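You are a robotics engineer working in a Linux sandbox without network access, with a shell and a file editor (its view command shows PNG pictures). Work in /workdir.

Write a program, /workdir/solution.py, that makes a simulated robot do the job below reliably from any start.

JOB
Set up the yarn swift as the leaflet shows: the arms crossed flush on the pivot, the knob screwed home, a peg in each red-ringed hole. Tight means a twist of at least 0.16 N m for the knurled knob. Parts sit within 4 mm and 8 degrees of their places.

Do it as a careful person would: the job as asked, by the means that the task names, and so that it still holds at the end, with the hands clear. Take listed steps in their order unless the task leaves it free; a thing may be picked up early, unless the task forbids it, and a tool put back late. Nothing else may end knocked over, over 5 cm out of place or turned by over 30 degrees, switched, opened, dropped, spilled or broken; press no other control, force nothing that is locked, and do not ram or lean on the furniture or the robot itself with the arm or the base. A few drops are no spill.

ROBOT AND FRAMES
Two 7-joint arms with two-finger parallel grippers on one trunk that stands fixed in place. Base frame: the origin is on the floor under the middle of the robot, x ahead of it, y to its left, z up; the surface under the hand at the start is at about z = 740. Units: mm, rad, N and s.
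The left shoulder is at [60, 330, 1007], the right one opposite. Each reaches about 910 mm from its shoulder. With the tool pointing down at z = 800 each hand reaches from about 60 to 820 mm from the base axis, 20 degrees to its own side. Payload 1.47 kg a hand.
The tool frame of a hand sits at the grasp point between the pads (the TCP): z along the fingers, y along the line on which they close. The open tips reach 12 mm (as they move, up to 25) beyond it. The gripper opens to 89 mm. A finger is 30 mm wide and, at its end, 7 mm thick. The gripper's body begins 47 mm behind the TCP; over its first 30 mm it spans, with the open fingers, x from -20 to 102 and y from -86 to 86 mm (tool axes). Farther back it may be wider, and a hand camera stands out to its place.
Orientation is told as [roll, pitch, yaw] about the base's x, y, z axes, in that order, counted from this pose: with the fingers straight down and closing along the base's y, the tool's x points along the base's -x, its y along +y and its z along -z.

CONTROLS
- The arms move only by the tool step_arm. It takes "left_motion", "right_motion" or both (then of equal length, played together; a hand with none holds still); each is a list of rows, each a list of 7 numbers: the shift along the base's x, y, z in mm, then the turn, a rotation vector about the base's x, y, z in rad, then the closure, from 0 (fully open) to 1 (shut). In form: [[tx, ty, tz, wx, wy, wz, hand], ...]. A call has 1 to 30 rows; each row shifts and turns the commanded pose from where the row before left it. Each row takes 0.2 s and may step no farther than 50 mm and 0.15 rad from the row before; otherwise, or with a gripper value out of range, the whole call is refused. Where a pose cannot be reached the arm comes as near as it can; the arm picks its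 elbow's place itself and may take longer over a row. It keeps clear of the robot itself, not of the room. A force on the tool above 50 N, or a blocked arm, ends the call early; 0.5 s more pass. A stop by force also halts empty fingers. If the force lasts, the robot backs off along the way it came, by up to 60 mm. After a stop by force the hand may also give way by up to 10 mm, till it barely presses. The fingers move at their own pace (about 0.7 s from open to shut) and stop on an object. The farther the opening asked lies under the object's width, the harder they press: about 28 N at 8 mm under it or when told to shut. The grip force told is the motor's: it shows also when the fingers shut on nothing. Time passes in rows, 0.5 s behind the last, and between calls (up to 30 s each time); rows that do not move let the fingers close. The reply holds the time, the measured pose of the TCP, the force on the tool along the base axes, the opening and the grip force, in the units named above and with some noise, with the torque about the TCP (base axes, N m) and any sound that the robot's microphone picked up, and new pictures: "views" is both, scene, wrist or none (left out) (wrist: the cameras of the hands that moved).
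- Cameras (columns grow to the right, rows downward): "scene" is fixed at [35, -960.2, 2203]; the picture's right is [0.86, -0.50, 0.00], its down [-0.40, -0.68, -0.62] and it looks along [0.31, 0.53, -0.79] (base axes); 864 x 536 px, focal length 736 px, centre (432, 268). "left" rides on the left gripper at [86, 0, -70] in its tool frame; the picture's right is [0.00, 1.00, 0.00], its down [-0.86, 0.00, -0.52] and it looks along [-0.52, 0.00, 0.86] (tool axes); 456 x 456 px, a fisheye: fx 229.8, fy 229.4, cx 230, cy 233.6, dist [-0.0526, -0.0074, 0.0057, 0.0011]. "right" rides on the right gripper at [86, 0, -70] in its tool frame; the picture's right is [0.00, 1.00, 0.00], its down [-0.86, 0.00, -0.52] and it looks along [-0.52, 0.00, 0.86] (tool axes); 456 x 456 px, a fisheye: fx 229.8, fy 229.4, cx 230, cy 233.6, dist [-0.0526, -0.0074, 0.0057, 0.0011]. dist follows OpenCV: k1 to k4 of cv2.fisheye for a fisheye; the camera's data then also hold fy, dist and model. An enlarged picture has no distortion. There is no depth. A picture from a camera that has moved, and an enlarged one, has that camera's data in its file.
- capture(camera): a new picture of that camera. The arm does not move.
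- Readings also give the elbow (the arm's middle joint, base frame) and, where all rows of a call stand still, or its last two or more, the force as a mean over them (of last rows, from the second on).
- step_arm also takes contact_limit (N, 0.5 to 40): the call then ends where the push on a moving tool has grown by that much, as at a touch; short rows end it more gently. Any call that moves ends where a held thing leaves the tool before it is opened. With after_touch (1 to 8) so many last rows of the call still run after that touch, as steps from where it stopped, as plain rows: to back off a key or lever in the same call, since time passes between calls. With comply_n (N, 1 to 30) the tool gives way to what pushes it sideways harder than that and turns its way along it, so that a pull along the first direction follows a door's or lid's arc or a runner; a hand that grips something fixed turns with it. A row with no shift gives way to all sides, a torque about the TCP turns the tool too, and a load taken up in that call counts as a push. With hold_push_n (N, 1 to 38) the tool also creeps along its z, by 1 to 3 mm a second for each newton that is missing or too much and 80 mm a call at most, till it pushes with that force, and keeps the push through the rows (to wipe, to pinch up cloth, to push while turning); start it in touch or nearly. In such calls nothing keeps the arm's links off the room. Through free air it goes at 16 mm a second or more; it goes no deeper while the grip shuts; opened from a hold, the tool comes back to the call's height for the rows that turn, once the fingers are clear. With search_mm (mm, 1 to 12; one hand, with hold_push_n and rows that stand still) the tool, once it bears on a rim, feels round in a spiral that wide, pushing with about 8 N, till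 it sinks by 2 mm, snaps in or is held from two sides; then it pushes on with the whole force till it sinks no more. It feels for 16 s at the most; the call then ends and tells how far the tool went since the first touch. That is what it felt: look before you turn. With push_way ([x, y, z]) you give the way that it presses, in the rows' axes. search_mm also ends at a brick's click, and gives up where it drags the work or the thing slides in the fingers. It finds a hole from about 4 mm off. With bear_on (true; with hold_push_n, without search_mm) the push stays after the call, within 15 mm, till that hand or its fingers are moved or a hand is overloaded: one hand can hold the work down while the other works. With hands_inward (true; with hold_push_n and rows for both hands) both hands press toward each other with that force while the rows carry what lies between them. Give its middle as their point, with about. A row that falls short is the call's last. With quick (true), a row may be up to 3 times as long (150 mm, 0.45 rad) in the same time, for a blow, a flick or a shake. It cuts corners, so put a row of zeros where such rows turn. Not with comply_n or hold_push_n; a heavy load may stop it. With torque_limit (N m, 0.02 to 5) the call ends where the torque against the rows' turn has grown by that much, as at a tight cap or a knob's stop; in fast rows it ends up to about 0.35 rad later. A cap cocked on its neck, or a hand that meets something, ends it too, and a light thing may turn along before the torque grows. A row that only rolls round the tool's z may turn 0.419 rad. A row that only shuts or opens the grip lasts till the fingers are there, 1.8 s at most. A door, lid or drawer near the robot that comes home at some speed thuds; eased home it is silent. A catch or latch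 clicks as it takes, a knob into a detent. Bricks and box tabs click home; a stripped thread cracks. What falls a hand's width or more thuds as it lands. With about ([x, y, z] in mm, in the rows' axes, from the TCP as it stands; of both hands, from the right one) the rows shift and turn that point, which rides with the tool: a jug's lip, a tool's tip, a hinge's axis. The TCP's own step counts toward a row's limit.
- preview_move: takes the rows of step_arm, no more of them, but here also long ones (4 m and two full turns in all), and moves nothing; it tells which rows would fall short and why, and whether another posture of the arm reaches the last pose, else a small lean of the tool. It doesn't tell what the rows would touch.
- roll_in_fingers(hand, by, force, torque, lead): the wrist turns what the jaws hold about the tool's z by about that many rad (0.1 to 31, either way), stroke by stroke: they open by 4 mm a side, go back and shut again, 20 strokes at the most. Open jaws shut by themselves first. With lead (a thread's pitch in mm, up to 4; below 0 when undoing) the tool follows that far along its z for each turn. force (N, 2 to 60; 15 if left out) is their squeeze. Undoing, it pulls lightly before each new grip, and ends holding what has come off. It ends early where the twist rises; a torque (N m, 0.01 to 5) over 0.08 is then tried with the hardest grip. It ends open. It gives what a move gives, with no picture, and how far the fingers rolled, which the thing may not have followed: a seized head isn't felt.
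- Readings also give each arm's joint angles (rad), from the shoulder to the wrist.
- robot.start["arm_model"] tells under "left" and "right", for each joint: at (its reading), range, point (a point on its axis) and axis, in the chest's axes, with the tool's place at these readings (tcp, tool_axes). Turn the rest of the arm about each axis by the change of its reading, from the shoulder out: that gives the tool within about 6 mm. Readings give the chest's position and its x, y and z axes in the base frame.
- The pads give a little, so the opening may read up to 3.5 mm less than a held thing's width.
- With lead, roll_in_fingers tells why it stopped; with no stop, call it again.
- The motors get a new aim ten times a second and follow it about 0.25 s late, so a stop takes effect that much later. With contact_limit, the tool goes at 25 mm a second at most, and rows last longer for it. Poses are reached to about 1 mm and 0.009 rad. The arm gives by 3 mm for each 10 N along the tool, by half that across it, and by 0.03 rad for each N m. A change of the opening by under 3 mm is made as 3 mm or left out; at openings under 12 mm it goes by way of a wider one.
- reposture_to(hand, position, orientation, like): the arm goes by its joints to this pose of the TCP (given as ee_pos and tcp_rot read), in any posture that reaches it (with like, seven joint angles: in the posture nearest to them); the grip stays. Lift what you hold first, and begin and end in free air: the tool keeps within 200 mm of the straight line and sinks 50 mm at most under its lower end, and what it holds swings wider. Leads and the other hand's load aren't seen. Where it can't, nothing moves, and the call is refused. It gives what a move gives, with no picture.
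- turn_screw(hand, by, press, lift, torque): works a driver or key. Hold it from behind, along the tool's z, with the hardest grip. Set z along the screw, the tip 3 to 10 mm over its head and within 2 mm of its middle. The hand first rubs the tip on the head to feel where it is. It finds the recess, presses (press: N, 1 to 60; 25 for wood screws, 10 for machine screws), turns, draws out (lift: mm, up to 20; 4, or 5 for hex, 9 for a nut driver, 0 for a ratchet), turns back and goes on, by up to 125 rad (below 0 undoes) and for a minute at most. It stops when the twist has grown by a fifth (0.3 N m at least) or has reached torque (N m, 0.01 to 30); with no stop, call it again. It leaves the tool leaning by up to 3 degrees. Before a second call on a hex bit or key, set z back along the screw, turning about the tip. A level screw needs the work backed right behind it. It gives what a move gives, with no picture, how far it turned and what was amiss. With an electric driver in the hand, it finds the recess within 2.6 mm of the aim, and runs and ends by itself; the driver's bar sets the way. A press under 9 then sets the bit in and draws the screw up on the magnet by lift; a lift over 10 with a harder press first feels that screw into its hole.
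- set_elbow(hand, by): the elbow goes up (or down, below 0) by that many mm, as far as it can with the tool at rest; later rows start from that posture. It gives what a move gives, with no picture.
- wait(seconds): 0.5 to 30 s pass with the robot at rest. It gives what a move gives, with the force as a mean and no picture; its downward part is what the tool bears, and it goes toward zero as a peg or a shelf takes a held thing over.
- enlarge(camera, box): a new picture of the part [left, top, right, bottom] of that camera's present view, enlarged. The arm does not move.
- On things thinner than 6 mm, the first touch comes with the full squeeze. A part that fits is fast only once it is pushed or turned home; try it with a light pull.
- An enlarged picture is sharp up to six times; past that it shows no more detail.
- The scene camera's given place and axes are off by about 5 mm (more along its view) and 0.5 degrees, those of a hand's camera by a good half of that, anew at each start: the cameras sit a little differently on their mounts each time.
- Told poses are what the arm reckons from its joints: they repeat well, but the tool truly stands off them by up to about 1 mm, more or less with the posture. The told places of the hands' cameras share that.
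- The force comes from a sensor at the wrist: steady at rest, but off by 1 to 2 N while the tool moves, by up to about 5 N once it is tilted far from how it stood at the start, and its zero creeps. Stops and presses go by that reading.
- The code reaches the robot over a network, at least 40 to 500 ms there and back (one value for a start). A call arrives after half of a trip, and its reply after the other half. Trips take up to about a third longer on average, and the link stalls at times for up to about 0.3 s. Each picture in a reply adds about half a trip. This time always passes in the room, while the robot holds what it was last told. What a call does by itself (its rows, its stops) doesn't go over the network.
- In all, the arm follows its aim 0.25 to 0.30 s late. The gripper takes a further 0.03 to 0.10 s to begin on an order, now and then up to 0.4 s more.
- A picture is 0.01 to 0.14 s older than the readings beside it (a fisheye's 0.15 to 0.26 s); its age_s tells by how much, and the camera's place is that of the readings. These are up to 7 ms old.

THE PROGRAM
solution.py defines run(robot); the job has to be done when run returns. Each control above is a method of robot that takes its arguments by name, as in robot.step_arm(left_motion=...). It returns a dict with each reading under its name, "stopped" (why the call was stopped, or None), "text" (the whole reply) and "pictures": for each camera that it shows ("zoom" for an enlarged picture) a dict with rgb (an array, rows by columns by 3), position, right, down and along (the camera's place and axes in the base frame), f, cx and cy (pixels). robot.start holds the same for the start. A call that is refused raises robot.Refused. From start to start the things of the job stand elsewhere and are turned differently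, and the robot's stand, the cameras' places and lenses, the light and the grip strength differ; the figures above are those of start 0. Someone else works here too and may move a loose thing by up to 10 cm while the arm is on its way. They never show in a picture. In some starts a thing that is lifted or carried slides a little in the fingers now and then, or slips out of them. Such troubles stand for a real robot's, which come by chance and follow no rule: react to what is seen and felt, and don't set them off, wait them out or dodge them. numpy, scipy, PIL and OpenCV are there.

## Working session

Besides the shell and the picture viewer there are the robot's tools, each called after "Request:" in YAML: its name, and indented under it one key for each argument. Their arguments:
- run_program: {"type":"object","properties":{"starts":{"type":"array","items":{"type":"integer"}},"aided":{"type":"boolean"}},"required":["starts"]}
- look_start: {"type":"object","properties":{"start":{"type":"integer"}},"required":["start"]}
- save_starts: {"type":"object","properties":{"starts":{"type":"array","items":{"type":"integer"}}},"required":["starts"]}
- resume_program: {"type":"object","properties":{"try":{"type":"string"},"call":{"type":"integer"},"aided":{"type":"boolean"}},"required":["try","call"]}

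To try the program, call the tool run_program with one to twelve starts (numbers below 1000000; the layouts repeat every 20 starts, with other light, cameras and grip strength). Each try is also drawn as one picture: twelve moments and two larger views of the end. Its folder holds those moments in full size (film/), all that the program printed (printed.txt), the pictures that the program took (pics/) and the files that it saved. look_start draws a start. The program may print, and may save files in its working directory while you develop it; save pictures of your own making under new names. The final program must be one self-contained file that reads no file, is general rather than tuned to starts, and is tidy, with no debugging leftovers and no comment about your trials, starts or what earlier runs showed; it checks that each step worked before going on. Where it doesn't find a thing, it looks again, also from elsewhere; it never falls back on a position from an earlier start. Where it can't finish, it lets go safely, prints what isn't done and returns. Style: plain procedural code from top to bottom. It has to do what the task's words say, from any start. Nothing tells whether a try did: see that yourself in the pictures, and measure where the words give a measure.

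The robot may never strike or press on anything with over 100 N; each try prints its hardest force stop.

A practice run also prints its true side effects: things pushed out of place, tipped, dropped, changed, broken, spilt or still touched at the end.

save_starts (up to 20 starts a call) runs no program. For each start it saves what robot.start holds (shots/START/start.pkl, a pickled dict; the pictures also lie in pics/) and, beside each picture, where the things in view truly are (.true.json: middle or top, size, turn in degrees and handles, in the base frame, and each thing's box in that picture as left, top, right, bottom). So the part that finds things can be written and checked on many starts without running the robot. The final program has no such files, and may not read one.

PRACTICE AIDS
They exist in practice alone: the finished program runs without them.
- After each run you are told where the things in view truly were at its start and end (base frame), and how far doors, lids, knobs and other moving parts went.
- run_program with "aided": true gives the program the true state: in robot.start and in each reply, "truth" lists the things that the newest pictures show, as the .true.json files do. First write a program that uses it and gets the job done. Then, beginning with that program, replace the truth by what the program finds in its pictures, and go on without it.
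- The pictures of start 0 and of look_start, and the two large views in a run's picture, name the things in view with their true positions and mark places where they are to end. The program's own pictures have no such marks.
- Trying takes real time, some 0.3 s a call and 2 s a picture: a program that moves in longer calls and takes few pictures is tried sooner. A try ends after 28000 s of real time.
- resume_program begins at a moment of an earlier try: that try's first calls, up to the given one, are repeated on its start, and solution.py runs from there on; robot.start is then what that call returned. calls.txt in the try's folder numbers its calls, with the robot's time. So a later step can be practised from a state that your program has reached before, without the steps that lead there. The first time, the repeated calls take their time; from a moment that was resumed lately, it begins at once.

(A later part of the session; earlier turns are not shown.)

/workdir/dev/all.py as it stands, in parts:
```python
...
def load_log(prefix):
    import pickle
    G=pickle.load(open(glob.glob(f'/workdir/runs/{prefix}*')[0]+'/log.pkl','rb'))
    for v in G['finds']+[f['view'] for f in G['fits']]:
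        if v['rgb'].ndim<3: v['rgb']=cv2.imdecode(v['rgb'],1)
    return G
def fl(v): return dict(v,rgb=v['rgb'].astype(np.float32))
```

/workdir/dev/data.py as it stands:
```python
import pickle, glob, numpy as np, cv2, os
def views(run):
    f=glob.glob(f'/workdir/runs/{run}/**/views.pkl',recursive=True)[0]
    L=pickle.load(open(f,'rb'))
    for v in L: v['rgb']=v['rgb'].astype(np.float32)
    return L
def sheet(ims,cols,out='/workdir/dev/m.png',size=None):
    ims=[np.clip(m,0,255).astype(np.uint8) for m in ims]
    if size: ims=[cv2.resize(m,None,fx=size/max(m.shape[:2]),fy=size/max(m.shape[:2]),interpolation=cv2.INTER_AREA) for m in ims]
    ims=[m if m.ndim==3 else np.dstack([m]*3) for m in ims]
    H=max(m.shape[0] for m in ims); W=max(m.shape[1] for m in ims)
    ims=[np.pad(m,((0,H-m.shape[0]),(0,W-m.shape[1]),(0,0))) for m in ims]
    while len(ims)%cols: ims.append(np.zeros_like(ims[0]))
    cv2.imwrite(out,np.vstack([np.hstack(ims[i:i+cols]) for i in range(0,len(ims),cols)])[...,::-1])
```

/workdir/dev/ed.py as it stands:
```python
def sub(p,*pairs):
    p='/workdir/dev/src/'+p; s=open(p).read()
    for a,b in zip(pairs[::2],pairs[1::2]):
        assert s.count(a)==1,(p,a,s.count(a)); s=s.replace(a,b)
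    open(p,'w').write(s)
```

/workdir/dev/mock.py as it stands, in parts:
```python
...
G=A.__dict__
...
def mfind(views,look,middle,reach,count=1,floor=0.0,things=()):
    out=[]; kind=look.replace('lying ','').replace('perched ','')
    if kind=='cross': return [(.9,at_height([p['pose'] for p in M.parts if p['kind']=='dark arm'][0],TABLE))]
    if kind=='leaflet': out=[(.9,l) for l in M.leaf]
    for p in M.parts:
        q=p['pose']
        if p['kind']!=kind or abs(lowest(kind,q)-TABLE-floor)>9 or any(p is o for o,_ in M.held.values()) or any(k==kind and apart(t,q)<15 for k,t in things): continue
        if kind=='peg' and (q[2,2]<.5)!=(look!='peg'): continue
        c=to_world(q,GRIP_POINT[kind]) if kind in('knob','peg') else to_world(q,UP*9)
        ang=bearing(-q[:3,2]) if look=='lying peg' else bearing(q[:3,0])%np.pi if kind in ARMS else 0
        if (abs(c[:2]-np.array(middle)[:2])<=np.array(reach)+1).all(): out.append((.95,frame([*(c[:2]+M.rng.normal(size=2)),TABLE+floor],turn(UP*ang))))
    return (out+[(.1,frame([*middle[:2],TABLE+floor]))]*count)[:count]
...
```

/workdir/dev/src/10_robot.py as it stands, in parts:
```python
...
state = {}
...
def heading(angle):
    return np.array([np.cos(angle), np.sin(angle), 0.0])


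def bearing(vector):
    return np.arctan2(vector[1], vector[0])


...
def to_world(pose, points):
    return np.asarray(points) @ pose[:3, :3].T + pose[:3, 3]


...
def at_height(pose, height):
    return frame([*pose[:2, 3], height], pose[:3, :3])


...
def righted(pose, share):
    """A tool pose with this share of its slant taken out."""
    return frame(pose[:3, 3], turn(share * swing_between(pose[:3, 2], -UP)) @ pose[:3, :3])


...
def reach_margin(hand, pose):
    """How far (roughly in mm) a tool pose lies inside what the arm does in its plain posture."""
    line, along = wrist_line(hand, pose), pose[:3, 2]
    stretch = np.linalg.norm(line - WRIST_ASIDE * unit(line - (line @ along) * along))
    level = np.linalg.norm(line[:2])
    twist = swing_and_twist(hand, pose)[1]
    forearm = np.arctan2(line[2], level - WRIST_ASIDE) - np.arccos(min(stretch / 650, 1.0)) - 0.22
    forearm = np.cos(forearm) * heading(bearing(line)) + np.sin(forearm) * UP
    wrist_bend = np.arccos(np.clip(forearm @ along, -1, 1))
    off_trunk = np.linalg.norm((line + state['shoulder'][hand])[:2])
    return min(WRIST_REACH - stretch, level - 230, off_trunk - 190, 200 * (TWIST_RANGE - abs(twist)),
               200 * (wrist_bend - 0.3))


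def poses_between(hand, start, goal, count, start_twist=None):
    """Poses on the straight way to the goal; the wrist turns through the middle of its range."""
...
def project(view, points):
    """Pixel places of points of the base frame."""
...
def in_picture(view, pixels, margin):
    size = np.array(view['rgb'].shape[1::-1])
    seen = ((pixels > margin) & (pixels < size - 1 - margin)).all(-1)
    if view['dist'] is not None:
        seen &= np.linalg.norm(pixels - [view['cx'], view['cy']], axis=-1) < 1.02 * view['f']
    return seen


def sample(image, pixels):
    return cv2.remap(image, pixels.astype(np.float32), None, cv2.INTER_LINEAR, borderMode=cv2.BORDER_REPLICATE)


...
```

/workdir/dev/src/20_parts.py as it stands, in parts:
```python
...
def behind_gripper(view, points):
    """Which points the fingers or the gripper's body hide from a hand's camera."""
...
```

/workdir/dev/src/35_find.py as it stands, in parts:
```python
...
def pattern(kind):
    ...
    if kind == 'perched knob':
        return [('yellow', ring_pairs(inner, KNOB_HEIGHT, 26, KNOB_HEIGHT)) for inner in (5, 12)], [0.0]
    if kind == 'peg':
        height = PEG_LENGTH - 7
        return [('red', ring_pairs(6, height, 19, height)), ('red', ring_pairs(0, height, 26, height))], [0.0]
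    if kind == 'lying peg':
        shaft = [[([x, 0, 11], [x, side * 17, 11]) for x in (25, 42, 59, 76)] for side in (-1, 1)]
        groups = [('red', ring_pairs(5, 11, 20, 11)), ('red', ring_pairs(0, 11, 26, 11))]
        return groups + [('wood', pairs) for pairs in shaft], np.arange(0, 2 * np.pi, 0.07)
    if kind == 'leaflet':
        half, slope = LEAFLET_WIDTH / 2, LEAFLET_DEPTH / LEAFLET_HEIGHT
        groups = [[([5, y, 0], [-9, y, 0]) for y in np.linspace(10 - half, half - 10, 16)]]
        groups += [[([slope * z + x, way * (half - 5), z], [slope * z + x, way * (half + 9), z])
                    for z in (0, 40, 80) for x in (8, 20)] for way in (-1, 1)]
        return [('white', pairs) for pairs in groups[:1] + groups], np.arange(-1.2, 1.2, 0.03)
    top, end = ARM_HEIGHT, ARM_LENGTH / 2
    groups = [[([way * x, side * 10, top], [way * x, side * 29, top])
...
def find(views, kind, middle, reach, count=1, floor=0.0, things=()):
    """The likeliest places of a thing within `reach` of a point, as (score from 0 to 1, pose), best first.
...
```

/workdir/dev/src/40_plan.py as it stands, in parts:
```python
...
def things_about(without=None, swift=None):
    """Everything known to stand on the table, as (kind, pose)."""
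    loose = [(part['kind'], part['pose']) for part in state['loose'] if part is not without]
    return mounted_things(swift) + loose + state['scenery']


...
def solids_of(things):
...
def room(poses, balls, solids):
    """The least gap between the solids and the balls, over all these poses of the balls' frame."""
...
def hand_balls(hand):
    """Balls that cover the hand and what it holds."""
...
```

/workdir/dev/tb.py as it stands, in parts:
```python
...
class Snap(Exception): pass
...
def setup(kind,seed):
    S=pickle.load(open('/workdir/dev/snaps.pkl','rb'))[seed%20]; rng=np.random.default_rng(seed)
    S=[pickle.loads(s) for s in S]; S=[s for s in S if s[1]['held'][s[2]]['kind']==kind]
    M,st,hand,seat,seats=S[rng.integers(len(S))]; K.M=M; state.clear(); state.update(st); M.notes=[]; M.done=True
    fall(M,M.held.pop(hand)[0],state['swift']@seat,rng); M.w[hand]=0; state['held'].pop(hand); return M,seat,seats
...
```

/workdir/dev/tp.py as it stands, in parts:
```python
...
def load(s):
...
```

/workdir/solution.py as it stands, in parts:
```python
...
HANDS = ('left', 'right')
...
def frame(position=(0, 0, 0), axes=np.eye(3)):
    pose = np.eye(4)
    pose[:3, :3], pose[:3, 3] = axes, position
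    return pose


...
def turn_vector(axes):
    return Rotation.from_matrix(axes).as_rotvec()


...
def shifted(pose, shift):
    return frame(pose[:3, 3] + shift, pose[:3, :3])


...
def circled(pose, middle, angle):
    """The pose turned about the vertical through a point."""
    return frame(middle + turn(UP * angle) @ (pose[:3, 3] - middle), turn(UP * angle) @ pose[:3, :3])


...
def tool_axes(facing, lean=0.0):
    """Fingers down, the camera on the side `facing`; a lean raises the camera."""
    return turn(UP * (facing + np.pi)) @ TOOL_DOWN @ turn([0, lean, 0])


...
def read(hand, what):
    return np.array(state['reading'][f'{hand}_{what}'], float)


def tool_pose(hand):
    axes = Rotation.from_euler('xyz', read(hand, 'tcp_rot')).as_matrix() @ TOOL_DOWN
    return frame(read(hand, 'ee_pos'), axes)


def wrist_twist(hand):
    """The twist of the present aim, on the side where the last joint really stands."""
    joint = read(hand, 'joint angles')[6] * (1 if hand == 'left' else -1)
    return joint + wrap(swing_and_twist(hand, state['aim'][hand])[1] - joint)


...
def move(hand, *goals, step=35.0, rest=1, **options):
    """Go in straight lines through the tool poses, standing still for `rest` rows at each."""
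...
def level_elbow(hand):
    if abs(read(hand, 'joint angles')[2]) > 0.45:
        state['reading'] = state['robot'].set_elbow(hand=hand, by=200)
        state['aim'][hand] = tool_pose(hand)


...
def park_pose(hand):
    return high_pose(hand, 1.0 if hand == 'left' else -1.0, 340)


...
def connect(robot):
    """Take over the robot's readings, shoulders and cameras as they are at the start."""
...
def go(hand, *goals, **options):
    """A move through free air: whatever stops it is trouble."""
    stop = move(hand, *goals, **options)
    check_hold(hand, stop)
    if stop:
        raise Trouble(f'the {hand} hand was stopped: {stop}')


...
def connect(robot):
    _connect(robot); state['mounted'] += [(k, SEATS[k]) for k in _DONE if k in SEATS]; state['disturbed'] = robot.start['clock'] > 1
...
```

```bash
cd /workdir/dev; export OMP_NUM_THREADS=1; cat > /tmp/d2.py <<'E'
import sys; sys.path.insert(0,'/workdir/dev')
from tb import *
real=G['plan_route']
def pr(hand,goal):
    try: return real(hand,goal)
    except Trouble:
        start=state['aim'][hand]; balls=hand_balls(hand); sol=solids_of(things_about())
        for z in (860,900,960):
          for ease in (0,.7):
            low,high=(at_height(righted(p,ease),max(p[2,3],z)) for p in (start,goal))
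            way=[start]+poses_between(hand,start,low,4)+poses_between(hand,low,high,8)+poses_between(hand,high,goal,4)
            print(z,ease,[int(reach_margin(hand,p)) for p in way],[int(room([p],balls,sol)) for p in way])
        raise Snap()
G['plan_route']=pr
for seed in (19,35):
  try:
    M,seat,seats=setup('peg',seed); G['recover']()
    for s in G['empty_seats'](seats): G['mount']('peg',s)
  except Snap: pass
E
python /tmp/d2.py
```

```text
860 0 [68, 70, 72, 75, 77, 52, 27, 1, -23, -45, -33, -5, 25, 33, 41, 48, 56] [42, 44, 46, 48, 50, 49, 49, 50, 50, 50, 50, 50, 49, 44, 40, 37, 33]
860 0.7 [68, 70, 72, 75, 77, 69, 62, 54, 46, 39, 31, 24, 16, -25, -42, 3, 56] [42, 44, 46, 48, 50, 49, 49, 49, 49, 48, 48, 48, 48, 43, 39, 36, 33]
900 0 [68, 76, 84, 92, 101, 77, 52, 28, 3, -20, -41, -33, -7, 7, 23, 40, 56] [42, 49, 58, 68, 80, 80, 81, 81, 81, 80, 79, 78, 78, 63, 50, 41, 33]
900 0.7 [68, 76, 84, 92, 101, 93, 86, 79, 71, 64, 57, 49, 42, -4, -45, -4, 56] [42, 49, 58, 68, 80, 80, 80, 80, 80, 80, 80, 80, 80, 65, 51, 41, 33]
960 0 [68, 85, 102, 119, 137, 114, 90, 67, 44, 20, -3, -24, -36, -26, -1, 27, 56] [42, 59, 82, 100, 100, 100, 100, 100, 100, 100, 100, 100, 100, 100, 72, 48, 33]
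960 0.7 [68, 85, 102, 119, 137, 130, 123, 116, 109, 102, 95, 88, 81, 26, -30, -16, 56] [42, 59, 82, 100, 100, 100, 100, 100, 100, 100, 100, 100, 100, 100, 73, 49, 33]
860 0 [73, 73, 73, 73, 73, 117, 115, 76, 38, 0, -32, -22, 20, 27, 34, 41, 48] [100, 100, 100, 100, 100, 99, 82, 73, 63, 52, 38, 22, 27, 27, 27, 27, 27]
860 0.7 [73, 73, 73, 73, 73, 101, 129, 128, 107, 85, 64, 42, 21, -20, -46, -3, 48] [100, 100, 100, 100, 100, 98, 81, 70, 60, 53, 49, 40, 36, 32, 30, 28, 27]
900 0 [73, 73, 73, 73, 73, 115, 121, 85, 49, 15, -18, -36, -9, 4, 18, 33, 48] [100, 100, 100, 100, 100, 100, 88, 80, 72, 62, 58, 51, 43, 32, 27, 27, 27]
900 0.7 [73, 73, 73, 73, 73, 99, 125, 136, 118, 100, 81, 64, 46, -1, -46, -10, 48] [100, 100, 100, 100, 100, 100, 87, 78, 67, 59, 58, 61, 58, 42, 31, 28, 27]
960 0 [73, 73, 73, 73, 73, 111, 129, 97, 67, 37, 8, -20, -40, -28, -4, 21, 48] [100, 100, 100, 100, 100, 100, 98, 93, 89, 83, 82, 85, 92, 64, 38, 27, 27]
960 0.7 [73, 73, 73, 73, 73, 96, 118, 141, 135, 121, 108, 95, 83, 27, -29, -20, 48] [100, 100, 100, 100, 100, 100, 98, 92, 85, 78, 77, 81, 91, 75, 45, 28, 27]
```

```bash
cd /workdir/dev; export OMP_NUM_THREADS=1; cat src/*.py > ../solution.py; cat >> ../solution.py <<'E'


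def run(robot):
    connect(robot)
    for hand in HANDS:
        aside = park_pose(hand)
        go(hand, at_height(state['aim'][hand], aside[2, 3]), circled(aside, aside[:3, 3], np.clip(wrist_twist(hand), -2, 2)), aside)
        level_elbow(hand)
    hand = 'right'
    def say(t):
        a, b = state['aim'][hand], tool_pose(hand)
        print(t, 'm%.0f' % reach_margin(hand, a), 'err %.1f %.3f' % (np.linalg.norm((a - b)[:3, 3]), np.linalg.norm(turn_vector(a[:3, :3] @ b[:3, :3].T))), read(hand, 'joint angles').round(1), state['reading']['clock'])
    for face in (0, 0.5, -0.9):
        home = frame([480, -300, 930], tool_axes(0))
        print(move(hand, home)); level_elbow(hand); say('home')
        goal = frame([480, -300, 930], tool_axes(face, 0.95))
        for p in poses_between(hand, home, goal, 3):
            s = move(hand, p); say(s)
        s = move(hand, shifted(goal, [0, 120, -30])); say(s)
        s = move(hand, frame([450, -250, 930], tool_axes(-face, 0.8))); say(s)
    print(move(hand, home)); say('home')
E
```

```text
(no output)
```

Request:
run_program:
  starts: [0]

```text
start 0: the program ran to its end; ended at 58 s after 26 calls; force stops 0; side effects: none; picture: runs/044_start0/film.png
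truly, at the start (base frame, mm): swift base middle [557.0, -120.0, 781.0], turned 3.0 degrees; dark swift arm middle [579.0, 132.0, 749.0], turned -173.0 degrees; pale swift arm middle [622.0, 231.0, 749.0], turned 1.0 degrees; yarn peg middle [430.0, -342.0, 800.0], turned -88.0 degrees; yarn peg middle [481.0, -341.0, 800.0], turned -88.0 degrees; yarn peg middle [533.0, -339.0, 800.0], turned -88.0 degrees; yarn peg middle [585.0, -337.0, 800.0], turned -88.0 degrees; knurled knob middle [695.0, -364.0, 751.0], turned 166.0 degrees; peg holder middle [507.0, -340.0, 750.0], turned -88.0 degrees; knob nut middle [408.0, 338.0, 752.0], turned -90.0 degrees
truly, at the end (base frame, mm): swift base middle [557.0, -120.0, 781.0], turned 3.0 degrees; dark swift arm middle [579.0, 132.0, 749.0], turned -173.0 degrees; pale swift arm middle [622.0, 231.0, 749.0], turned 1.0 degrees; yarn peg middle [430.0, -342.0, 800.0], turned -88.0 degrees; yarn peg middle [481.0, -341.0, 800.0], turned -88.0 degrees; yarn peg middle [533.0, -339.0, 800.0], turned -88.0 degrees; yarn peg middle [585.0, -337.0, 800.0], turned -88.0 degrees; knurled knob middle [695.0, -364.0, 751.0], turned 166.0 degrees; peg holder middle [507.0, -340.0, 750.0], turned -88.0 degrees; felt carrot middle [413.0, 719.0, 798.0], turned -90.0 degrees; felt carrot middle [413.0, 775.0, 798.0], turned -90.0 degrees; basket handle middle [413.0, 560.0, 757.0], turned -90.0 degrees; carrot holder middle [413.0, 775.0, 750.0], turned -90.0 degrees; leaflet middle [838.0, -153.0, 873.0], turned -88.0 degrees; knob nut middle [408.0, 400.0, 752.0], turned -90.0 degrees; yellow picket middle [512.0, 774.0, 791.0], turned -90.0 degrees
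None
home m114 err 0.2 0.004 [-0.  -0.1  0.1  2.3  0.   1.   0.1] 21.9
None m36 err 0.8 0.005 [-0.  -0.3  0.1  2.6  0.   0.6  0.1] 23.3
None m-43 err 0.5 0.005 [-0.1 -0.4  0.2  2.8 -0.   0.1  0.1] 24.8
None m-8 err 0.5 0.004 [-0.3 -0.3  0.4  3.   0.1 -0.6  0.1] 26.2
None m36 err 0.5 0.004 [-0.2  0.2  0.9  2.8  1.  -0.9 -0.4] 27.9
None m-2 err 0.9 0.004 [-0.1 -0.5  0.6  3.   0.8 -0.2 -0.3] 29.3
None
home m114 err 0.0 0.000 [-0.7 -0.2  0.8  2.3  0.1  1.  -0. ] 32.5
None m48 err 0.6 0.007 [-0.6 -0.3  0.6  2.5  0.6  0.7 -0.6] 33.9
None m17 err 0.6 0.007 [-0.4 -0.4  0.4  2.7  1.1  0.5 -1.2] 35.4
None m23 err 0.8 0.008 [-0.2 -0.4  0.2  2.8  1.8  0.5 -2.1] 36.8
None m20 err 0.7 0.007 [-0.2 -0.2  0.6  2.6  2.5  0.3 -2.5] 38.5
None m57 err 1.3 0.003 [-1.  -0.5  1.6  2.3  2.8 -0.5 -1.7] 41.1
out of reach
home m93 err 0.0 0.000 [-2.9 -0.3  3.   1.8  3.1 -1.  -2.9] 44.3
None m84 err 0.3 0.005 [-2.6 -0.3  2.8  1.8  2.9 -0.9 -2.5] 45.8
None m92 err 0.7 0.004 [-2.1 -0.3  2.5  2.   2.5 -0.8 -1.7] 47.4
None m120 err 0.1 0.005 [-1.8 -0.4  2.4  2.2  2.2 -0.8 -0.9] 49.0
None m155 err 0.2 0.005 [-1.8 -0.7  2.5  1.8  2.4 -1.  -1. ] 50.8
None m56 err 0.4 0.004 [-1.6  1.1  2.   2.4  2.1 -0.7 -3. ] 54.6
None
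home m114 err 0.8 0.004 [-0.8  0.8  1.4  1.7  2.3 -1.4 -2.3] 57.5
```

```bash
cd /workdir/dev; export OMP_NUM_THREADS=1; tail -n 3 /tmp/k2.txt | cut -c1-200; pkill -f "tb.py k"; python - <<'E'
from ed import sub
sub('10_robot.py',"""    wrist_bend = np.arccos(np.clip(forearm @ along, -1, 1))
""","""    hinge = heading(bearing(line) + np.pi / 2)
    bent_down = np.cross(forearm, along) @ hinge > 0
    wrist_bend = np.arccos(np.clip(forearm @ along, -1, 1)) if bent_down else abs(along @ hinge)
""")
E
(timeout 3000 python tb.py k 0 60 > /tmp/k2.txt 2>&1 &) ; timeout 570 python tb.py g 12 70 > /tmp/g.txt 2>&1; cut -c1-330 /tmp/k2.txt /tmp/g.txt
```

```text
41 OK 10s ['fell knob [ 673. -218.] up 0.0 gap 1', 'fell peg [ 690. -378.] up 0', 'RELEASED IN AIR in look_for/look_around/travel', 'pushed'] 
47 OK 7s ['fell knob [ 649. -270.] up 0.0 gap 0', 'fell peg [ 665. -205.] up 0', 'RELEASED IN AIR in look_for/look_around/travel', 'pushed'] 
failed 0
53 OK 0s ['fell knob [ 399. -223.] up 0.0 gap 45', 'HIT knob with hand in free_hand/let_go/set_fingers'] 
26 FAIL 22s ['fell peg [ 615. -162.] up 0.0 gap 0'] no hand can bring the peg to its place.
30 OK 6s ['fell peg [571. -75.] up 0.0 gap 0', 'spin', 'HIT peg with hand in relay/put_down/let_go'] 
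32 FAIL 14s ['fell peg [702. 342.] up 0.0 gap 0'] no hand can bring the peg to its place.
failed 2
```

```bash
cd /workdir/dev; export OMP_NUM_THREADS=1; cat > /tmp/d2.py <<'E'
import sys; sys.path.insert(0,'/workdir/dev')
from tb import *
real=G['set_fingers']
def sf(hand,w):
    r=real(hand,w); print(hand,w,r,tool_pose(hand)[:3,3].round(),tool_pose(hand)[:3,2].round(1),[x.name for x in traceback.extract_stack()][-3:-1],[(p['kind'],p['pose'][:3,3].round()) for p,_ in K.M.held.values()]); return r
G['set_fingers']=sf
rp=G['push_poses']
def pp(*a):
    r=rp(*a); print('push',a[1].round(1),a[2],r[0],r[1] and [p[:3,3].round() for p in r[1]]); return r
G['push_poses']=pp
for kind,seed in (('knob',41),('peg',26),('peg',32)):
  try:
    M,seat,seats=setup(kind,seed); G['recover'](); print(M.notes,[(p['pose'][:3,3].round()) for p in M.parts if p['kind']=='peg'])
    for s in [seat] if kind=='knob' else G['empty_seats'](seats): G['mount'](kind,s)
  except Trouble as e: print(e)
E
python /tmp/d2.py
```

```text
right 47.0 46.99999999999999 [ 711. -271.  792.] [ 0.  0. -1.] ['free_hand', 'let_go'] []
['fell knob [ 673. -218.] up 0.0 gap 1'] [array([ 471., -220.,  747.]), array([ 523., -221.,  747.]), array([ 575., -221.,  747.]), array([ 627., -222.,  747.])]
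push [ 0.8 -0.6  0. ] 70 None None
push [ 0.4 -0.9  0. ] 70 None None
push [ 1.  -0.2  0. ] 70 None None
push [ 1.  -0.2  0. ] 35 None None
push [ 0.8 -0.6  0. ] 35 None None
push [ 0.4 -0.9  0. ] 35 None None
push [0.9 0.4 0. ] 35 None None
push [0.2 1.  0. ] 35 right [array([ 667., -315.,  842.]), array([ 667., -263.,  781.]), array([ 673., -228.,  781.]), array([ 673., -284.,  842.])]
right 0 0.0 [ 667. -315.  842.] [-0.   0.6 -0.8] ['fetch', 'push_clear'] []
right 0 34.0 [ 681. -188.  773.] [-0.2  0.1 -1. ] ['pick_up', 'grip'] [('knob', array([ 670., -196.,  757.]))]
right 51.0 51.00000000000001 [ 720. -201.  773.] [ 0.  0. -1.] ['put_down', 'let_go'] []
right 0 34.0 [ 720. -211.  767.] [ 0.   0.8 -0.6] ['pick_up', 'grip'] [('knob', array([ 720., -187.,  757.]))]
right 51.0 51.00000000000001 [607. -28. 840.] [-0.1  0.6 -0.8] ['mount', 'let_go'] []
right 47.0 46.99999999999999 [ 602. -121.  882.] [-0.  0. -1.] ['free_hand', 'let_go'] []
['fell peg [ 615. -162.] up 0.0 gap 0'] [array([682., 158., 795.]), array([510., 158., 795.]), array([ 664., -143.,  748.]), array([682., -14., 795.])]
push [-0.9 -0.4  0. ] 35 None None
no hand can bring the peg to its place
left 47.0 46.99999999999999 [730. 319. 882.] [ 0.  0. -1.] ['free_hand', 'let_go'] []
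['fell peg [702. 342.] up 0.0 gap 0'] [array([426., 367., 795.]), array([548., 489., 795.]), array([548., 245., 795.]), array([662., 307., 748.])]
push [-0.8 -0.7  0. ] 110 None None
push [-0.8 -0.7  0. ] 70 None None
push [-0.8 -0.7  0. ] 160 None None
push [-0.8 -0.7  0. ] 35 None None
push [-0.7  0.8  0. ] 35 None None
push [0.8 0.7 0. ] 35 None None
no hand can bring the peg to its place
```

```bash
cd /workdir/dev; cat all.py spy.py where.py sum.sh lg.sh; ls ../runs | tail -16; cat /tmp/k2.txt | tr -d '\000' | cut -c1-250
```

```text
import glob
from data import *
for _f in sorted(glob.glob('/workdir/dev/src/*.py')): exec(compile(open(_f).read(),_f,'exec'))
RUNS=[os.path.basename(r) for r in sorted(glob.glob('/workdir/runs/01[01]_*'))]
np.set_printoptions(precision=2,suppress=True,linewidth=170)
def overlay(v,kind,pose,others=(),k=2,im=None):
    if im is None: im=cv2.resize(np.clip(v['rgb'],0,255).astype(np.uint8),None,fx=k,fy=k,interpolation=cv2.INTER_CUBIC)
    p,t=visible_edges(v,kind,pose,others)
    for q in project(v,to_world(pose,p)): cv2.circle(im,tuple(int(round(((c+.5)*k-.5)*16)) for c in q),20,(0,255,0),-1,cv2.LINE_AA,4)
    return im
def true_pose(v,name,near=None):
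    l=[t for t in v['truth'] if t['name']==name]
    if not l: return None
    t=l[0] if near is None else min(l,key=lambda t:np.linalg.norm(np.array(t['centre'][:2])-near[:2]))
    return frame([*t['centre'][:2],t['foot_top_z'][0]],turn(UP*np.radians(t['yaw'])))
KIND={'swift base':'base','dark swift arm':'dark arm','pale swift arm':'pale arm','knurled knob':'knob','yarn peg':'peg'}
state['rings']={'dark arm':[-122,122],'pale arm':[-122,122]}

def load_log(prefix):
    import pickle
    G=pickle.load(open(glob.glob(f'/workdir/runs/{prefix}*')[0]+'/log.pkl','rb'))
    for v in G['finds']+[f['view'] for f in G['fits']]:
        if v['rgb'].ndim<3: v['rgb']=cv2.imdecode(v['rgb'],1)
    return G
def fl(v): return dict(v,rgb=v['rgb'].astype(np.float32))


# ---- development only
import pickle, traceback
_LOG = {'fits': [], 'finds': [], 'lines': []}
def _say(*a, show=False):
    line = f"{state['reading'].get('clock', 0):.0f}s " + ' '.join(str(np.round(x, 2).tolist()) if isinstance(x, (np.ndarray, float, np.floating)) else str(x) for x in a)
    _LOG['lines'].append(line)
    if show: print(line)
def _slim(v):
    if 'slim' not in v:
        v['slim'] = dict({k: x for k, x in v.items() if k != 'colours'}, rgb=cv2.imencode('.jpg', v['rgb'].astype(np.uint8), [cv2.IMWRITE_JPEG_QUALITY, 98, cv2.IMWRITE_JPEG_SAMPLING_FACTOR, cv2.IMWRITE_JPEG_SAMPLING_FACTOR_444])[1], held=v['held'] and dict(v['held']))
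    return v['slim']
def _wrap(name, after):
    f = globals()[name]
    def g(*a, **k):
        try:
            r = f(*a, **k)
        except Trouble as t:
            if not getattr(t, 'said', 0): _say('TROUBLE in', name, t, state['busy'] and tool_pose(state['busy'])[:3, 3]); t.said = 1
            raise
        after(r, *a, **k); return r
    globals()[name] = g
def _fit(r, view, kind, guess, spread, pivot=(0, 0, 0), others=()):
    _LOG['fits'].append(dict(view=_slim(view), kind=kind, guess=guess, spread=spread, pivot=pivot, others=others, pose=r[0], share=r[1], rings=dict(state['rings']), truth=_TR[-1]))
    _say(' fit', len(_LOG['fits']) - 1, kind, 'held' if view['held'] and view['held']['kind'] == kind else '', r[1], 'd', to_local(guess, to_world(r[0], pivot)) - pivot, np.degrees(turn_vector(guess[:3, :3].T @ r[0][:3, :3])), 'at', r[0][:3, 3])
_wrap('fit', _fit)
_wrap('capture', lambda r, h: _LOG['finds'].append(dict(_slim(r), truth=_TR[-1], clock=state['reading'].get('clock'))))
_wrap('find', lambda r, v, k, *a, **kw: _say(' find', k, int(r[0][1][2, 3] - TABLE), 'views to', len(_LOG['finds']), [(round(s, 2), int(p[0, 3]), int(p[1, 3])) for s, p in r[:2]]))
_wrap('calibrate_on', lambda r, h, k, p: _say('calibrate', h, k, h in state['calibrated'], state['camera error'][h][:3, 3]))
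_wrap('roomiest_cross', lambda r: _say('cross', np.degrees(bearing(r[:3, 0]))))
_wrap('spin_cross', lambda r, a: _say('spun', a, 'now', np.degrees(bearing(state['swift'][:3, 0])), show=True))
_wrap('relay', lambda r, k, s: _say('relayed', k, r, show=r))
_wrap('examine', lambda r, p: _say('examined', p['kind'], not p['fallen'], p['pose'][:3, 3], 'up', p['pose'][2, :3]))
_wrap('survey', lambda r, v: _say('survey', len(v), state['swift'][:2, 3], [(p['kind'], p['fallen'], *np.round(p['pose'][:3, 3]).astype(int).tolist()) for p in state['loose']]))
_wrap('knob_twist', lambda r, h, m: _say(' twist', r))
_wrap('pick_up', lambda r, p, h, g, l: _say('pick', r, p['kind'], h, 'lean', l, 'w', read(h, 'width'), 'F', read(h, 'gripper_force'), 'twist', wrist_twist(h)))
_wrap('steer', lambda r, h, g, point=(0, 0, 0), **k: _say(' steer', to_world(tool_pose(h), point) - to_world(g, point)))
_wrap('lower_in', lambda r, h, put, *a: _say(' lower', r, 'at', tool_pose(h)[:3, 3] - put[:3, 3], 'F', read(h, 'wrist_force')))
_wrap('wiggle_in', lambda r, h, put: _say(' wiggle', r, 'at', tool_pose(h)[:3, 3] - put[:3, 3], 'F', read(h, 'wrist_force')))
_wrap('play', lambda r, h, p, **k: r and _say(' stop', h, r[:70], tool_pose(h)[:3, 3]))
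_wrap('sits_right', lambda r, h, k, s, **kw: _say('sits', k, r))
for _n in ('go', 'travel', 'sight_seat', 'set_in', 'mount', 'screw_home', 'recover', 'ring_seats', 'get_ready'): _wrap(_n, lambda r, *a, **k: None)
_TR = [None]
_run = run
_DONE, _STOP, _BEFORE = [], None, None
class _Proxy:
    def __init__(s, r): s._r = r; s.start = r.start
    def __getattr__(s, n): return getattr(s._r, n)
class _Enough(Exception): pass
_connect, _mount, _screw, _ready = connect, mount, screw_home, get_ready
def connect(robot):
    _connect(robot); state['mounted'] += [(k, SEATS[k]) for k in _DONE if k in SEATS]; state['disturbed'] = robot.start['clock'] > 1
def get_ready():
    _ready()
    if _BEFORE: _BEFORE()
def mount(kind, seat):
    if kind not in _DONE: _mount(kind, seat)
    if kind == _STOP: raise _Enough()
def screw_home():
    if 'tight' not in _DONE: _screw()
_wrap('hand_over', lambda r, g: _say('handed over', g, show=True))
_wrap('meeting', lambda r, *a: _say('meeting', r[0][:3, 3], r[1][:3, 3]))
_wrap('grip', lambda r, h, k, w: k != 'knob' and _say(' grip', h, read(h, 'width'), read(h, 'wrist_force'), read(h, 'joint angles')))
def run(robot):
    robot = _Proxy(robot)
    if 'left' not in robot.start['pictures'] or 'right' not in robot.start['pictures']:
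        robot.start = dict(robot.start, pictures={h: robot.capture(camera=h)['pictures'][h] for h in HANDS}, arm_model={h: {'point': [0, [60, y, 0]]} for h, y in zip(HANDS, (330, -330))})
        robot.start.setdefault('chest position', [0, 0, 1007]); robot.start.setdefault('chest axes', np.eye(3))
    for n in ('capture', 'enlarge'):
        def w(f=getattr(robot, n), **k):
            r = f(**k); _TR.append(r.get('truth')); return r
        setattr(robot, n, w)
    try:
        _run(robot)
    except _Enough:
        pass
    except Exception:
        _say(traceback.format_exc()[-300:], show=True); _say(traceback.format_exc()[-1500:])
    pickle.dump(_LOG, open('log.pkl', 'wb')); open('log.txt', 'w').write('\n'.join(_LOG['lines']) + '\n')
# where.py RUN:clock:x:y ... : ortho top views round a point from the wide views after a time
from all import *
import pickle,sys
ims=[]
for a in sys.argv[1:]:
    r,t,x,y=a.split(':'); G=load_log(r)
    V=[v for v in G['finds'] if float(t)<v['clock']<float(t)+75]; P=np.array([float(x),float(y),750]); del G
    V=[v for v in V if in_picture(v,project(v,P),30) and not behind_gripper(v,P)]
    V.sort(key=lambda v:np.linalg.norm(v['pose'][:2,3]-P[:2]))
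    for v in V[:2]:
        g=np.arange(150,-150,-.75); pts=np.stack(np.broadcast_arrays(P[0]+g[:,None],P[1]+g[None],750.),-1)
        im=sample(v['rgb'],project(v,pts)); cv2.putText(im,r,(5,20),0,.6,(255,255,0),2); ims.append(im)
sheet(ims,4,size=400)
#!/bin/bash
# sum.sh RUNPREFIX : one line per run: picks (+ in, x miss, w/W wiggle miss/in), troubles, calibration, least fit shares
for r in /workdir/runs/$1*; do echo -n "${r##*start}: "; awk '
$2=="pick"{ printf "|%s%s%s ", substr($4,1,2), ($4=="dark"||$4=="pale")?toupper(substr($6,1,1)):toupper(substr($5,1,1)), ($3=="True")?"":"?" }
$2=="lower"{ printf "%s", ($3=="True")?"+":"x" } $2=="wiggle"{ printf "%s", ($3=="True")?"W":"w" }
$2=="TROUBLE"{ printf " T(%s@%s)", $4, $1 } $2=="calibrate"&&($4!="base"||$5!="True"){ printf " c(%s %s %s)", substr($3,1,1), $4, ($5=="True"||$6=="True")?"ok":"no" }
$2=="twist"{ t=$3 } $2=="relayed"||$2=="spun"||$2=="handed"{ printf " %s", $2 } END{ print " tw", t }' $r/log.txt; done
#!/bin/bash
# lg.sh RUN [from [to]] : log without finds/steers, only the best fit of each moment
python - "$@" <<'P'
import sys,glob,re
L=open(glob.glob(f'/workdir/runs/{sys.argv[1]}*')[0]+'/log.txt').read().split('\n'); a=int((sys.argv+[0])[2]); b=int((sys.argv+[9999,9999])[3]) if len(sys.argv)>3 else 9999
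best=None
for l in L:
    m=re.match(r'(\d+)s +(\w+)',l)
    if not m or not a<=int(m[1])<=b: continue
    if m[2]=='fit':
        s=float(re.search(r'([\d.]+) d \[',l)[1])
        if best and best[0]!=m[1]: print(best[2]); best=None
        if not best or s>best[1]: best=(m[1],s,l)
        continue
    if best: print(best[2]); best=None
    if m[2] not in('find','steer','twist'): print(re.sub(r'stopped in row \d+ \(\w+ hand\): ','',l)[:175])
P
041_start212
041_start214
042_start208
043_start220
043_start221
043_start222
043_start223
043_start225
043_start226
043_start227
043_start229
043_start231
043_start232
043_start236
043_start239
044_start0
53 OK 0s ['fell knob [ 399. -223.] up 0.0 gap 45', 'HIT knob with hand in free_hand/let_go/set_fingers'] 
```

```bash
cd /workdir/dev; export OMP_NUM_THREADS=1; grep -h "DROPPED peg" ../runs/043_*/log.txt; grep -l "DROPPED peg" ../runs/04[0-3]_*/log.txt ../runs/03*/log.txt;  grep "peg slipped" ../runs/0[1-4]*/log.txt | cut -c1-150; for s in 221 222 223 225 229 231; do echo == $s; grep -A400 "DROPPED peg" ../runs/043_start$s/log.txt | grep -m2 -E "survey|examined" | cut -c1-220; done; ls -la ../runs/043*/log.pkl
```

```text
967s DROPPED peg [618.8, -203.8, 918.7]
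699s DROPPED peg [311.9, -159.0, 916.6]
486s DROPPED peg [496.8, -170.6, 916.8]
580s DROPPED peg [504.3, -162.1, 885.4]
556s DROPPED peg [521.3, -236.4, 940.8]
674s DROPPED peg [484.1, -86.4, 942.1]
../runs/043_start221/log.txt
../runs/043_start222/log.txt
../runs/043_start223/log.txt
../runs/043_start225/log.txt
../runs/043_start229/log.txt
../runs/043_start231/log.txt
../runs/019_start38/log.txt:481s TROUBLE in go the peg slipped out of the fingers [601.0, -294.3, 895.0]
../runs/033_start1013/log.txt:476s TROUBLE in sight_seat the peg slipped out of the fingers [653.3, 73.2, 938.2]
../runs/033_start1065/log.txt:412s TROUBLE in sight_seat the peg slipped out of the fingers [560.4, -32.6, 927.1]
../runs/037_start107/log.txt:481s TROUBLE in go the peg slipped out of the fingers [579.6, -132.8, 927.5]
../runs/043_start221/log.txt:969s TROUBLE in sight_seat the peg slipped out of the fingers [618.8, -203.8, 918.7]
../runs/043_start222/log.txt:701s TROUBLE in sight_seat the peg slipped out of the fingers [311.8, -159.1, 916.6]
../runs/043_start223/log.txt:488s TROUBLE in sight_seat the peg slipped out of the fingers [496.7, -170.6, 916.8]
../runs/043_start223/log.txt:988s TROUBLE in go the peg slipped out of the fingers [521.4, -66.6, 817.3]
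../runs/043_start223/log.txt:1107s TROUBLE in go the peg slipped out of the fingers [530.2, -89.1, 849.5]
../runs/043_start225/log.txt:582s TROUBLE in sight_seat the peg slipped out of the fingers [504.4, -162.1, 885.5]
../runs/043_start229/log.txt:558s TROUBLE in sight_seat the peg slipped out of the fingers [521.3, -236.4, 940.8]
../runs/043_start231/log.txt:676s TROUBLE in sight_seat the peg slipped out of the fingers [484.1, -86.5, 942.1]
== 221
1024s survey 13 [605.0, -20.0] [('peg', False, 572, -221, 747), ('peg', False, 521, -221, 747), ('peg', True, 639, -129, 747)]
1041s examined peg True [641.0, -130.81, 747.23] up [1.0, 0.0, 0.04]
== 222
755s survey 13 [455.0, -89.0] [('peg', False, 356, -188, 747), ('peg', True, 346, -74, 747)]
770s examined peg True [342.63, -77.84, 748.33] up [1.0, 0.0, 0.03]
== 223
533s survey 13 [341.0, 70.0] [('peg', False, 446, -182, 747), ('peg', False, 395, -191, 747), ('peg', False, 344, -200, 747), ('peg', True, 478, -198, 762)]
565s examined peg True [481.06, -191.28, 789.14] up [0.92, 0.02, -0.39]
== 225
659s survey 13 [638.0, 88.0] [('peg', False, 569, -194, 747), ('peg', False, 620, -188, 747), ('peg', True, 619, -174, 762)]
690s examined peg False [619.19, -173.51, 762.4] up [1.0, 0.0, 0.04]
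== 229
629s survey 13 [542.0, -71.0] [('peg', False, 482, -272, 747), ('peg', False, 431, -281, 747), ('peg', True, 527, -171, 747)]
646s examined peg True [523.95, -168.48, 746.02] up [1.0, -0.0, 0.06]
== 231
726s survey 13 [581.0, 52.0] [('peg', False, 536, -95, 747), ('peg', False, 587, -95, 747), ('peg', False, 641, -98, 747), ('peg', True, 395, 49, 747)]
745s examined peg True [395.51, 55.0, 746.43] up [1.0, 0.01, 0.06]
-rw-r--r-- 1 agent agent 306676596 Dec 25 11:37 ../runs/043_start221/log.pkl
-rw-r--r-- 1 agent agent 219868785 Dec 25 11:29 ../runs/043_start222/log.pkl
-rw-r--r-- 1 agent agent 179906962 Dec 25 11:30 ../runs/043_start223/log.pkl
-rw-r--r-- 1 agent agent 424139130 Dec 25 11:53 ../runs/043_start225/log.pkl
-rw-r--r-- 1 agent agent 287276396 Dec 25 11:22 ../runs/043_start226/log.pkl
-rw-r--r-- 1 agent agent 232980768 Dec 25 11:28 ../runs/043_start229/log.pkl
-rw-r--r-- 1 agent agent 185524770 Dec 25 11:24 ../runs/043_start231/log.pkl
-rw-r--r-- 1 agent agent 344104870 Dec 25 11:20 ../runs/043_start236/log.pkl
```

```bash
cd /workdir/dev; export OMP_NUM_THREADS=1; cat > /tmp/ex.py <<'E'
import sys; sys.path.insert(0,'/workdir/dev')
from all import *
import pickle,re
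out=[]
for r,t0,t1 in (('043_start221',967,1024),('043_start222',699,755),('043_start223',486,533),('043_start225',580,659),('043_start229',556,629),('043_start231',674,726),('037_start107',481,545),('033_start1013',476,540),('033_start1065',412,480)):
    G=load_log(r); V=[{k:x for k,x in v.items() if k not in('slim','truth','colours')} for v in G['finds'] if t0<v.get('clock',0)<=t1+1]
    L=[l for l in open(f'/workdir/runs/{r}/log.txt') if ' survey ' in l and int(l.split('s')[0])>t0][0]; print(r,len(V),L[:200].strip())
    out.append((r,V,L)); del G
pickle.dump(out,open('/workdir/dev/lying.pkl','wb'))
E
python /tmp/ex.py; cat > tl.py <<'E'
from all import *
import pickle,re
state['mounted']=[]; ims=[]; base=pattern
def variant(name):
    def pat(kind):
        g,a=base(kind)
        if kind!='lying peg' or name=='now': return g,a
        if name=='pale': return g[:2]+[('pale',p) for _,p in g[2:]],a
        if name=='both': return g[:2]+[('pale',p) for _,p in g[2:]]+[('wood',g[2][1]+g[3][1])],a
    return pat
for r,V,L in pickle.load(open('lying.pkl','rb')):
    V=[fl(v) for v in V]; P=[(f=='True',np.array([int(x),int(y),int(z)],float)) for f,x,y,z in re.findall(r"'peg', (\w+), (-?\d+), (-?\d+), (\d+)",L)]
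    if not V or not any(f for f,p in P): continue
    c=[p for f,p in P if f][0]; things=[('peg',frame(p)) for f,p in P if not f]
    v=min([v for v in V if in_picture(v,project(v,c),30) and not behind_gripper(v,c)],key=lambda v:np.linalg.norm(v['pose'][:2,3]-c[:2]))
    g=np.arange(150,-150,-.75); im=sample(v['rgb'],project(v,np.stack(np.broadcast_arrays(c[0]+g[:,None],c[1]+g[None],755.),-1))).astype(np.uint8).copy()
    for name,col in (('now',(0,0,255)),('pale',(0,255,0))):
        globals()['pattern']=variant(name); import all as A; A.pattern=variant(name)
        R=[(s,fl_,p) for fl_ in (0,15) for s,p in find(V,'lying peg',c,150,2,fl_,things)]; R.sort(key=lambda o:-o[0])
        print(r,name,[(round(s,2),f,*p[:2,3].astype(int).tolist(),int(np.degrees(bearing(p[:3,0])))) for s,f,p in R])
        a,b=(tuple((((c[:2]-q[:2])+150)/.75)[::-1].astype(int).tolist()) for q in to_world(R[0][2],[[0,0,0],[97,0,0]])); cv2.line(im,a,b,col,1)
    cv2.putText(im,r,(5,20),0,.6,(255,255,0),2); ims.append(im)
sheet(ims,4,size=400)
E
python tl.py
```

```text
043_start221 13 1024s survey 13 [605.0, -20.0] [('peg', False, 572, -221, 747), ('peg', False, 521, -221, 747), ('peg', True, 639, -129, 747)]
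043_start222 13 755s survey 13 [455.0, -89.0] [('peg', False, 356, -188, 747), ('peg', True, 346, -74, 747)]
043_start223 13 533s survey 13 [341.0, 70.0] [('peg', False, 446, -182, 747), ('peg', False, 395, -191, 747), ('peg', False, 344, -200, 747), ('peg', True, 478, -198, 762)]
043_start225 13 659s survey 13 [638.0, 88.0] [('peg', False, 569, -194, 747), ('peg', False, 620, -188, 747), ('peg', True, 619, -174, 762)]
043_start229 13 629s survey 13 [542.0, -71.0] [('peg', False, 482, -272, 747), ('peg', False, 431, -281, 747), ('peg', True, 527, -171, 747)]
043_start231 13 726s survey 13 [581.0, 52.0] [('peg', False, 536, -95, 747), ('peg', False, 587, -95, 747), ('peg', False, 641, -98, 747), ('peg', True, 395, 49, 747)]
037_start107 13 518s survey 13 [629.0, -5.0] [('peg', False, 566, -296, 747), ('peg', False, 518, -284, 747), ('peg', True, 619, -188, 747)]
033_start1013 13 522s survey 13 [548.0, 7.0] [('peg', False, 443, -311, 747), ('peg', False, 392, -308, 747), ('peg', True, 686, 52, 747)]
033_start1065 14 450s survey 13 [635.0, 85.0] [('peg', False, 560, -32, 747)]
043_start221 now [(0.87, 0, 546, -105, -15), (0.8, 15, 549, -108, -15), (0.27, 15, 516, -87, -23), (0.25, 0, 516, -87, -23)]
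043_start221 pale [(0.88, 0, 546, -108, -11), (0.8, 15, 549, -108, -15), (0.26, 15, 513, -87, -23), (0.22, 0, 516, -93, -15)]
043_start222 now [(0.74, 0, 391, -158, 120), (0.71, 15, 394, -158, 120), (0.45, 15, 334, -98, -39), (0.38, 0, 334, -101, -35)]
043_start222 pale [(0.73, 0, 397, -161, 120), (0.68, 15, 394, -158, 128), (0.46, 15, 334, -98, -39), (0.38, 0, 328, -95, -39)]
043_start223 now [(0.67, 15, 562, -150, -151), (0.66, 0, 562, -144, -143), (0.05, 0, 550, -318, -23), (0.05, 15, 550, -312, -23)]
043_start223 pale [(0.93, 15, 562, -147, -151), (0.88, 0, 565, -147, -151), (0.04, 0, 622, -318, -3), (0.04, 15, 547, -312, -19)]
043_start225 now [(0.6, 0, 547, -240, 44), (0.58, 15, 547, -237, 44), (0.12, 15, 559, -24, 64), (0.11, 0, 565, -24, 112)]
043_start225 pale [(0.98, 15, 541, -243, 108), (0.88, 0, 544, -243, 112), (0.07, 0, 586, -270, 136), (0.06, 15, 580, -267, 136)]
043_start229 now [(0.85, 0, 617, -144, -163), (0.75, 15, 614, -144, -163), (0.33, 15, 458, -165, 44), (0.23, 0, 443, -162, 36)]
043_start229 pale [(0.85, 0, 617, -144, -163), (0.74, 15, 614, -144, -163), (0.2, 15, 470, -171, 4), (0.19, 0, 647, -135, -163)]
043_start231 now [(0.99, 0, 302, 22, 16), (0.77, 15, 311, 16, 20), (0.46, 15, 491, -20, 32), (0.3, 0, 485, -14, -107)]
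043_start231 pale [(0.99, 0, 302, 22, 16), (0.74, 15, 311, 16, 20), (0.2, 15, 497, -17, 28), (0.14, 0, 491, -2, 20)]
037_start107 now [(0.98, 0, 637, -92, -99), (0.95, 15, 634, -95, -99), (0.34, 15, 529, -80, 32), (0.26, 0, 520, -89, 36)]
037_start107 pale [(0.98, 0, 634, -92, -99), (0.94, 15, 634, -95, -99), (0.23, 15, 730, -83, -43), (0.18, 0, 733, -74, -43)]
033_start1013 now [(0.93, 0, 632, -29, 56), (0.87, 15, 632, -26, 56), (0.5, 15, 812, 58, -107), (0.49, 0, 815, 58, -103)]
033_start1013 pale [(0.93, 0, 635, -32, 56), (0.86, 15, 632, -26, 56), (0.43, 15, 818, -26, 112), (0.42, 0, 827, -32, 112)]
```

View /workdir/dev/m.png

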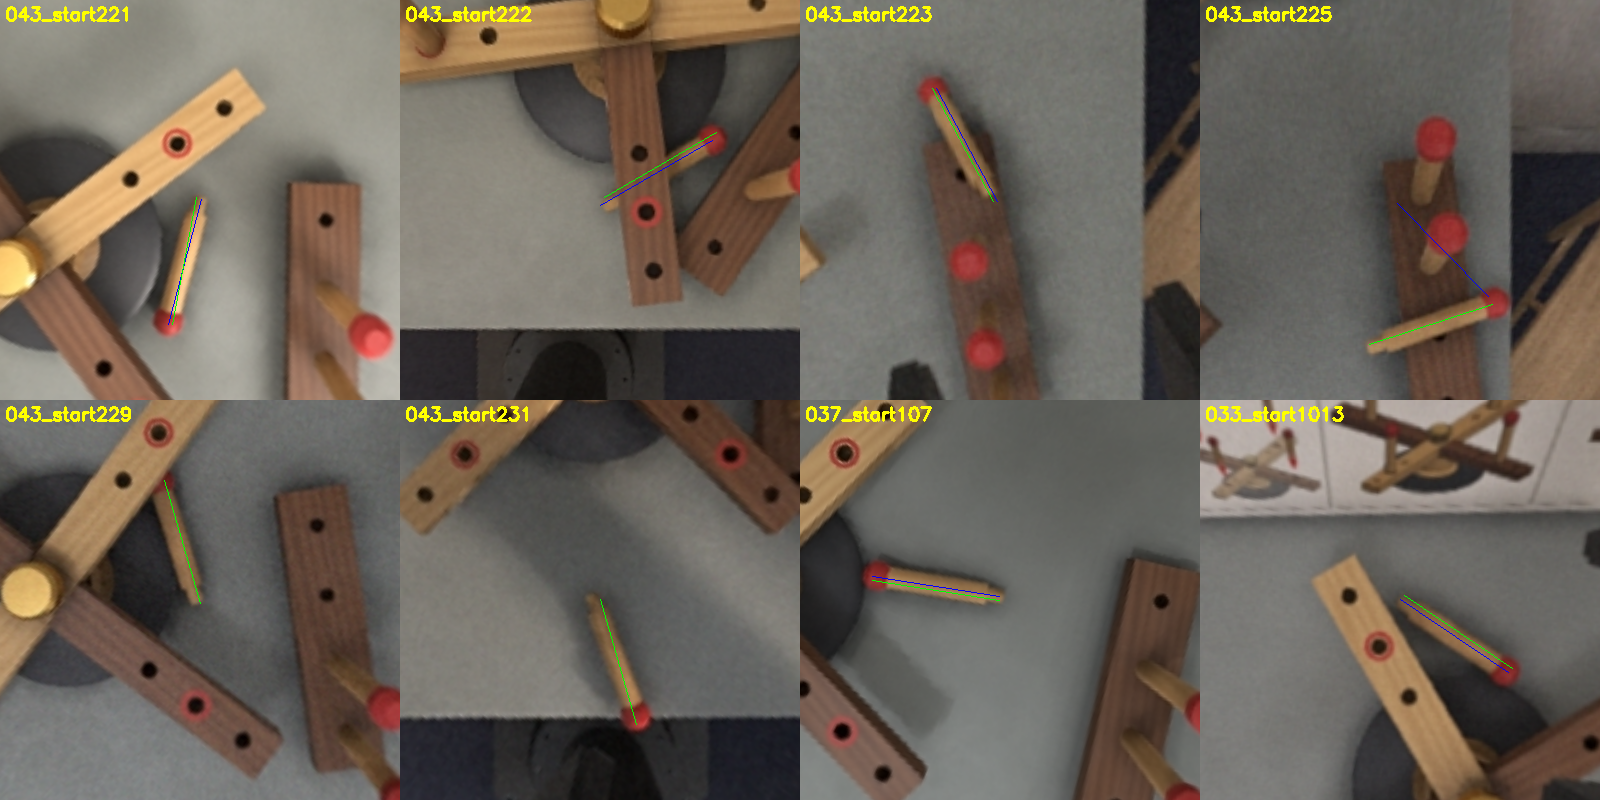

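```bash
cd /workdir/dev; export OMP_NUM_THREADS=1; python - <<'E'
from ed import sub
sub('35_find.py',"[('wood', pairs) for pairs in shaft]","[('pale', pairs) for pairs in shaft]")
E
rm -f ../runs/043_*/log.pkl; cat /tmp/k2.txt | tr -d '\000' | cut -c1-250; awk 'length>120{print FILENAME": "FNR}' src/*.py; (python mock.py none 0 20 > /tmp/a.txt 2>&1;  python mock.py shove 0 30 >> /tmp/a.txt 2>&1 ) & timeout 570 python mock.py drop 0 40 -a > /tmp/b.txt 2>&1; cut -c1-330 /tmp/a.txt /tmp/b.txt
```

```text
53 OK 0s ['fell knob [ 399. -223.] up 0.0 gap 45', 'HIT knob with hand in free_hand/let_go/set_fingers'] 
src/40_plan.py: 61
src/40_plan.py: 333
...........................................23 OK 7 445s/15s ['shoved peg to [ 493. -104.]', 'HIT peg with hand in set_in/sight_seat/travel'] Trouble: the peg is not where it was seen.
...
......6 OK 9 498s/14s ['fell dark arm [603. 211.] up 0', 'laid over', 'reach left -20 in relay/put_down/let_go'] Trouble: the dark arm slipped out of the fingers.
.................................
```

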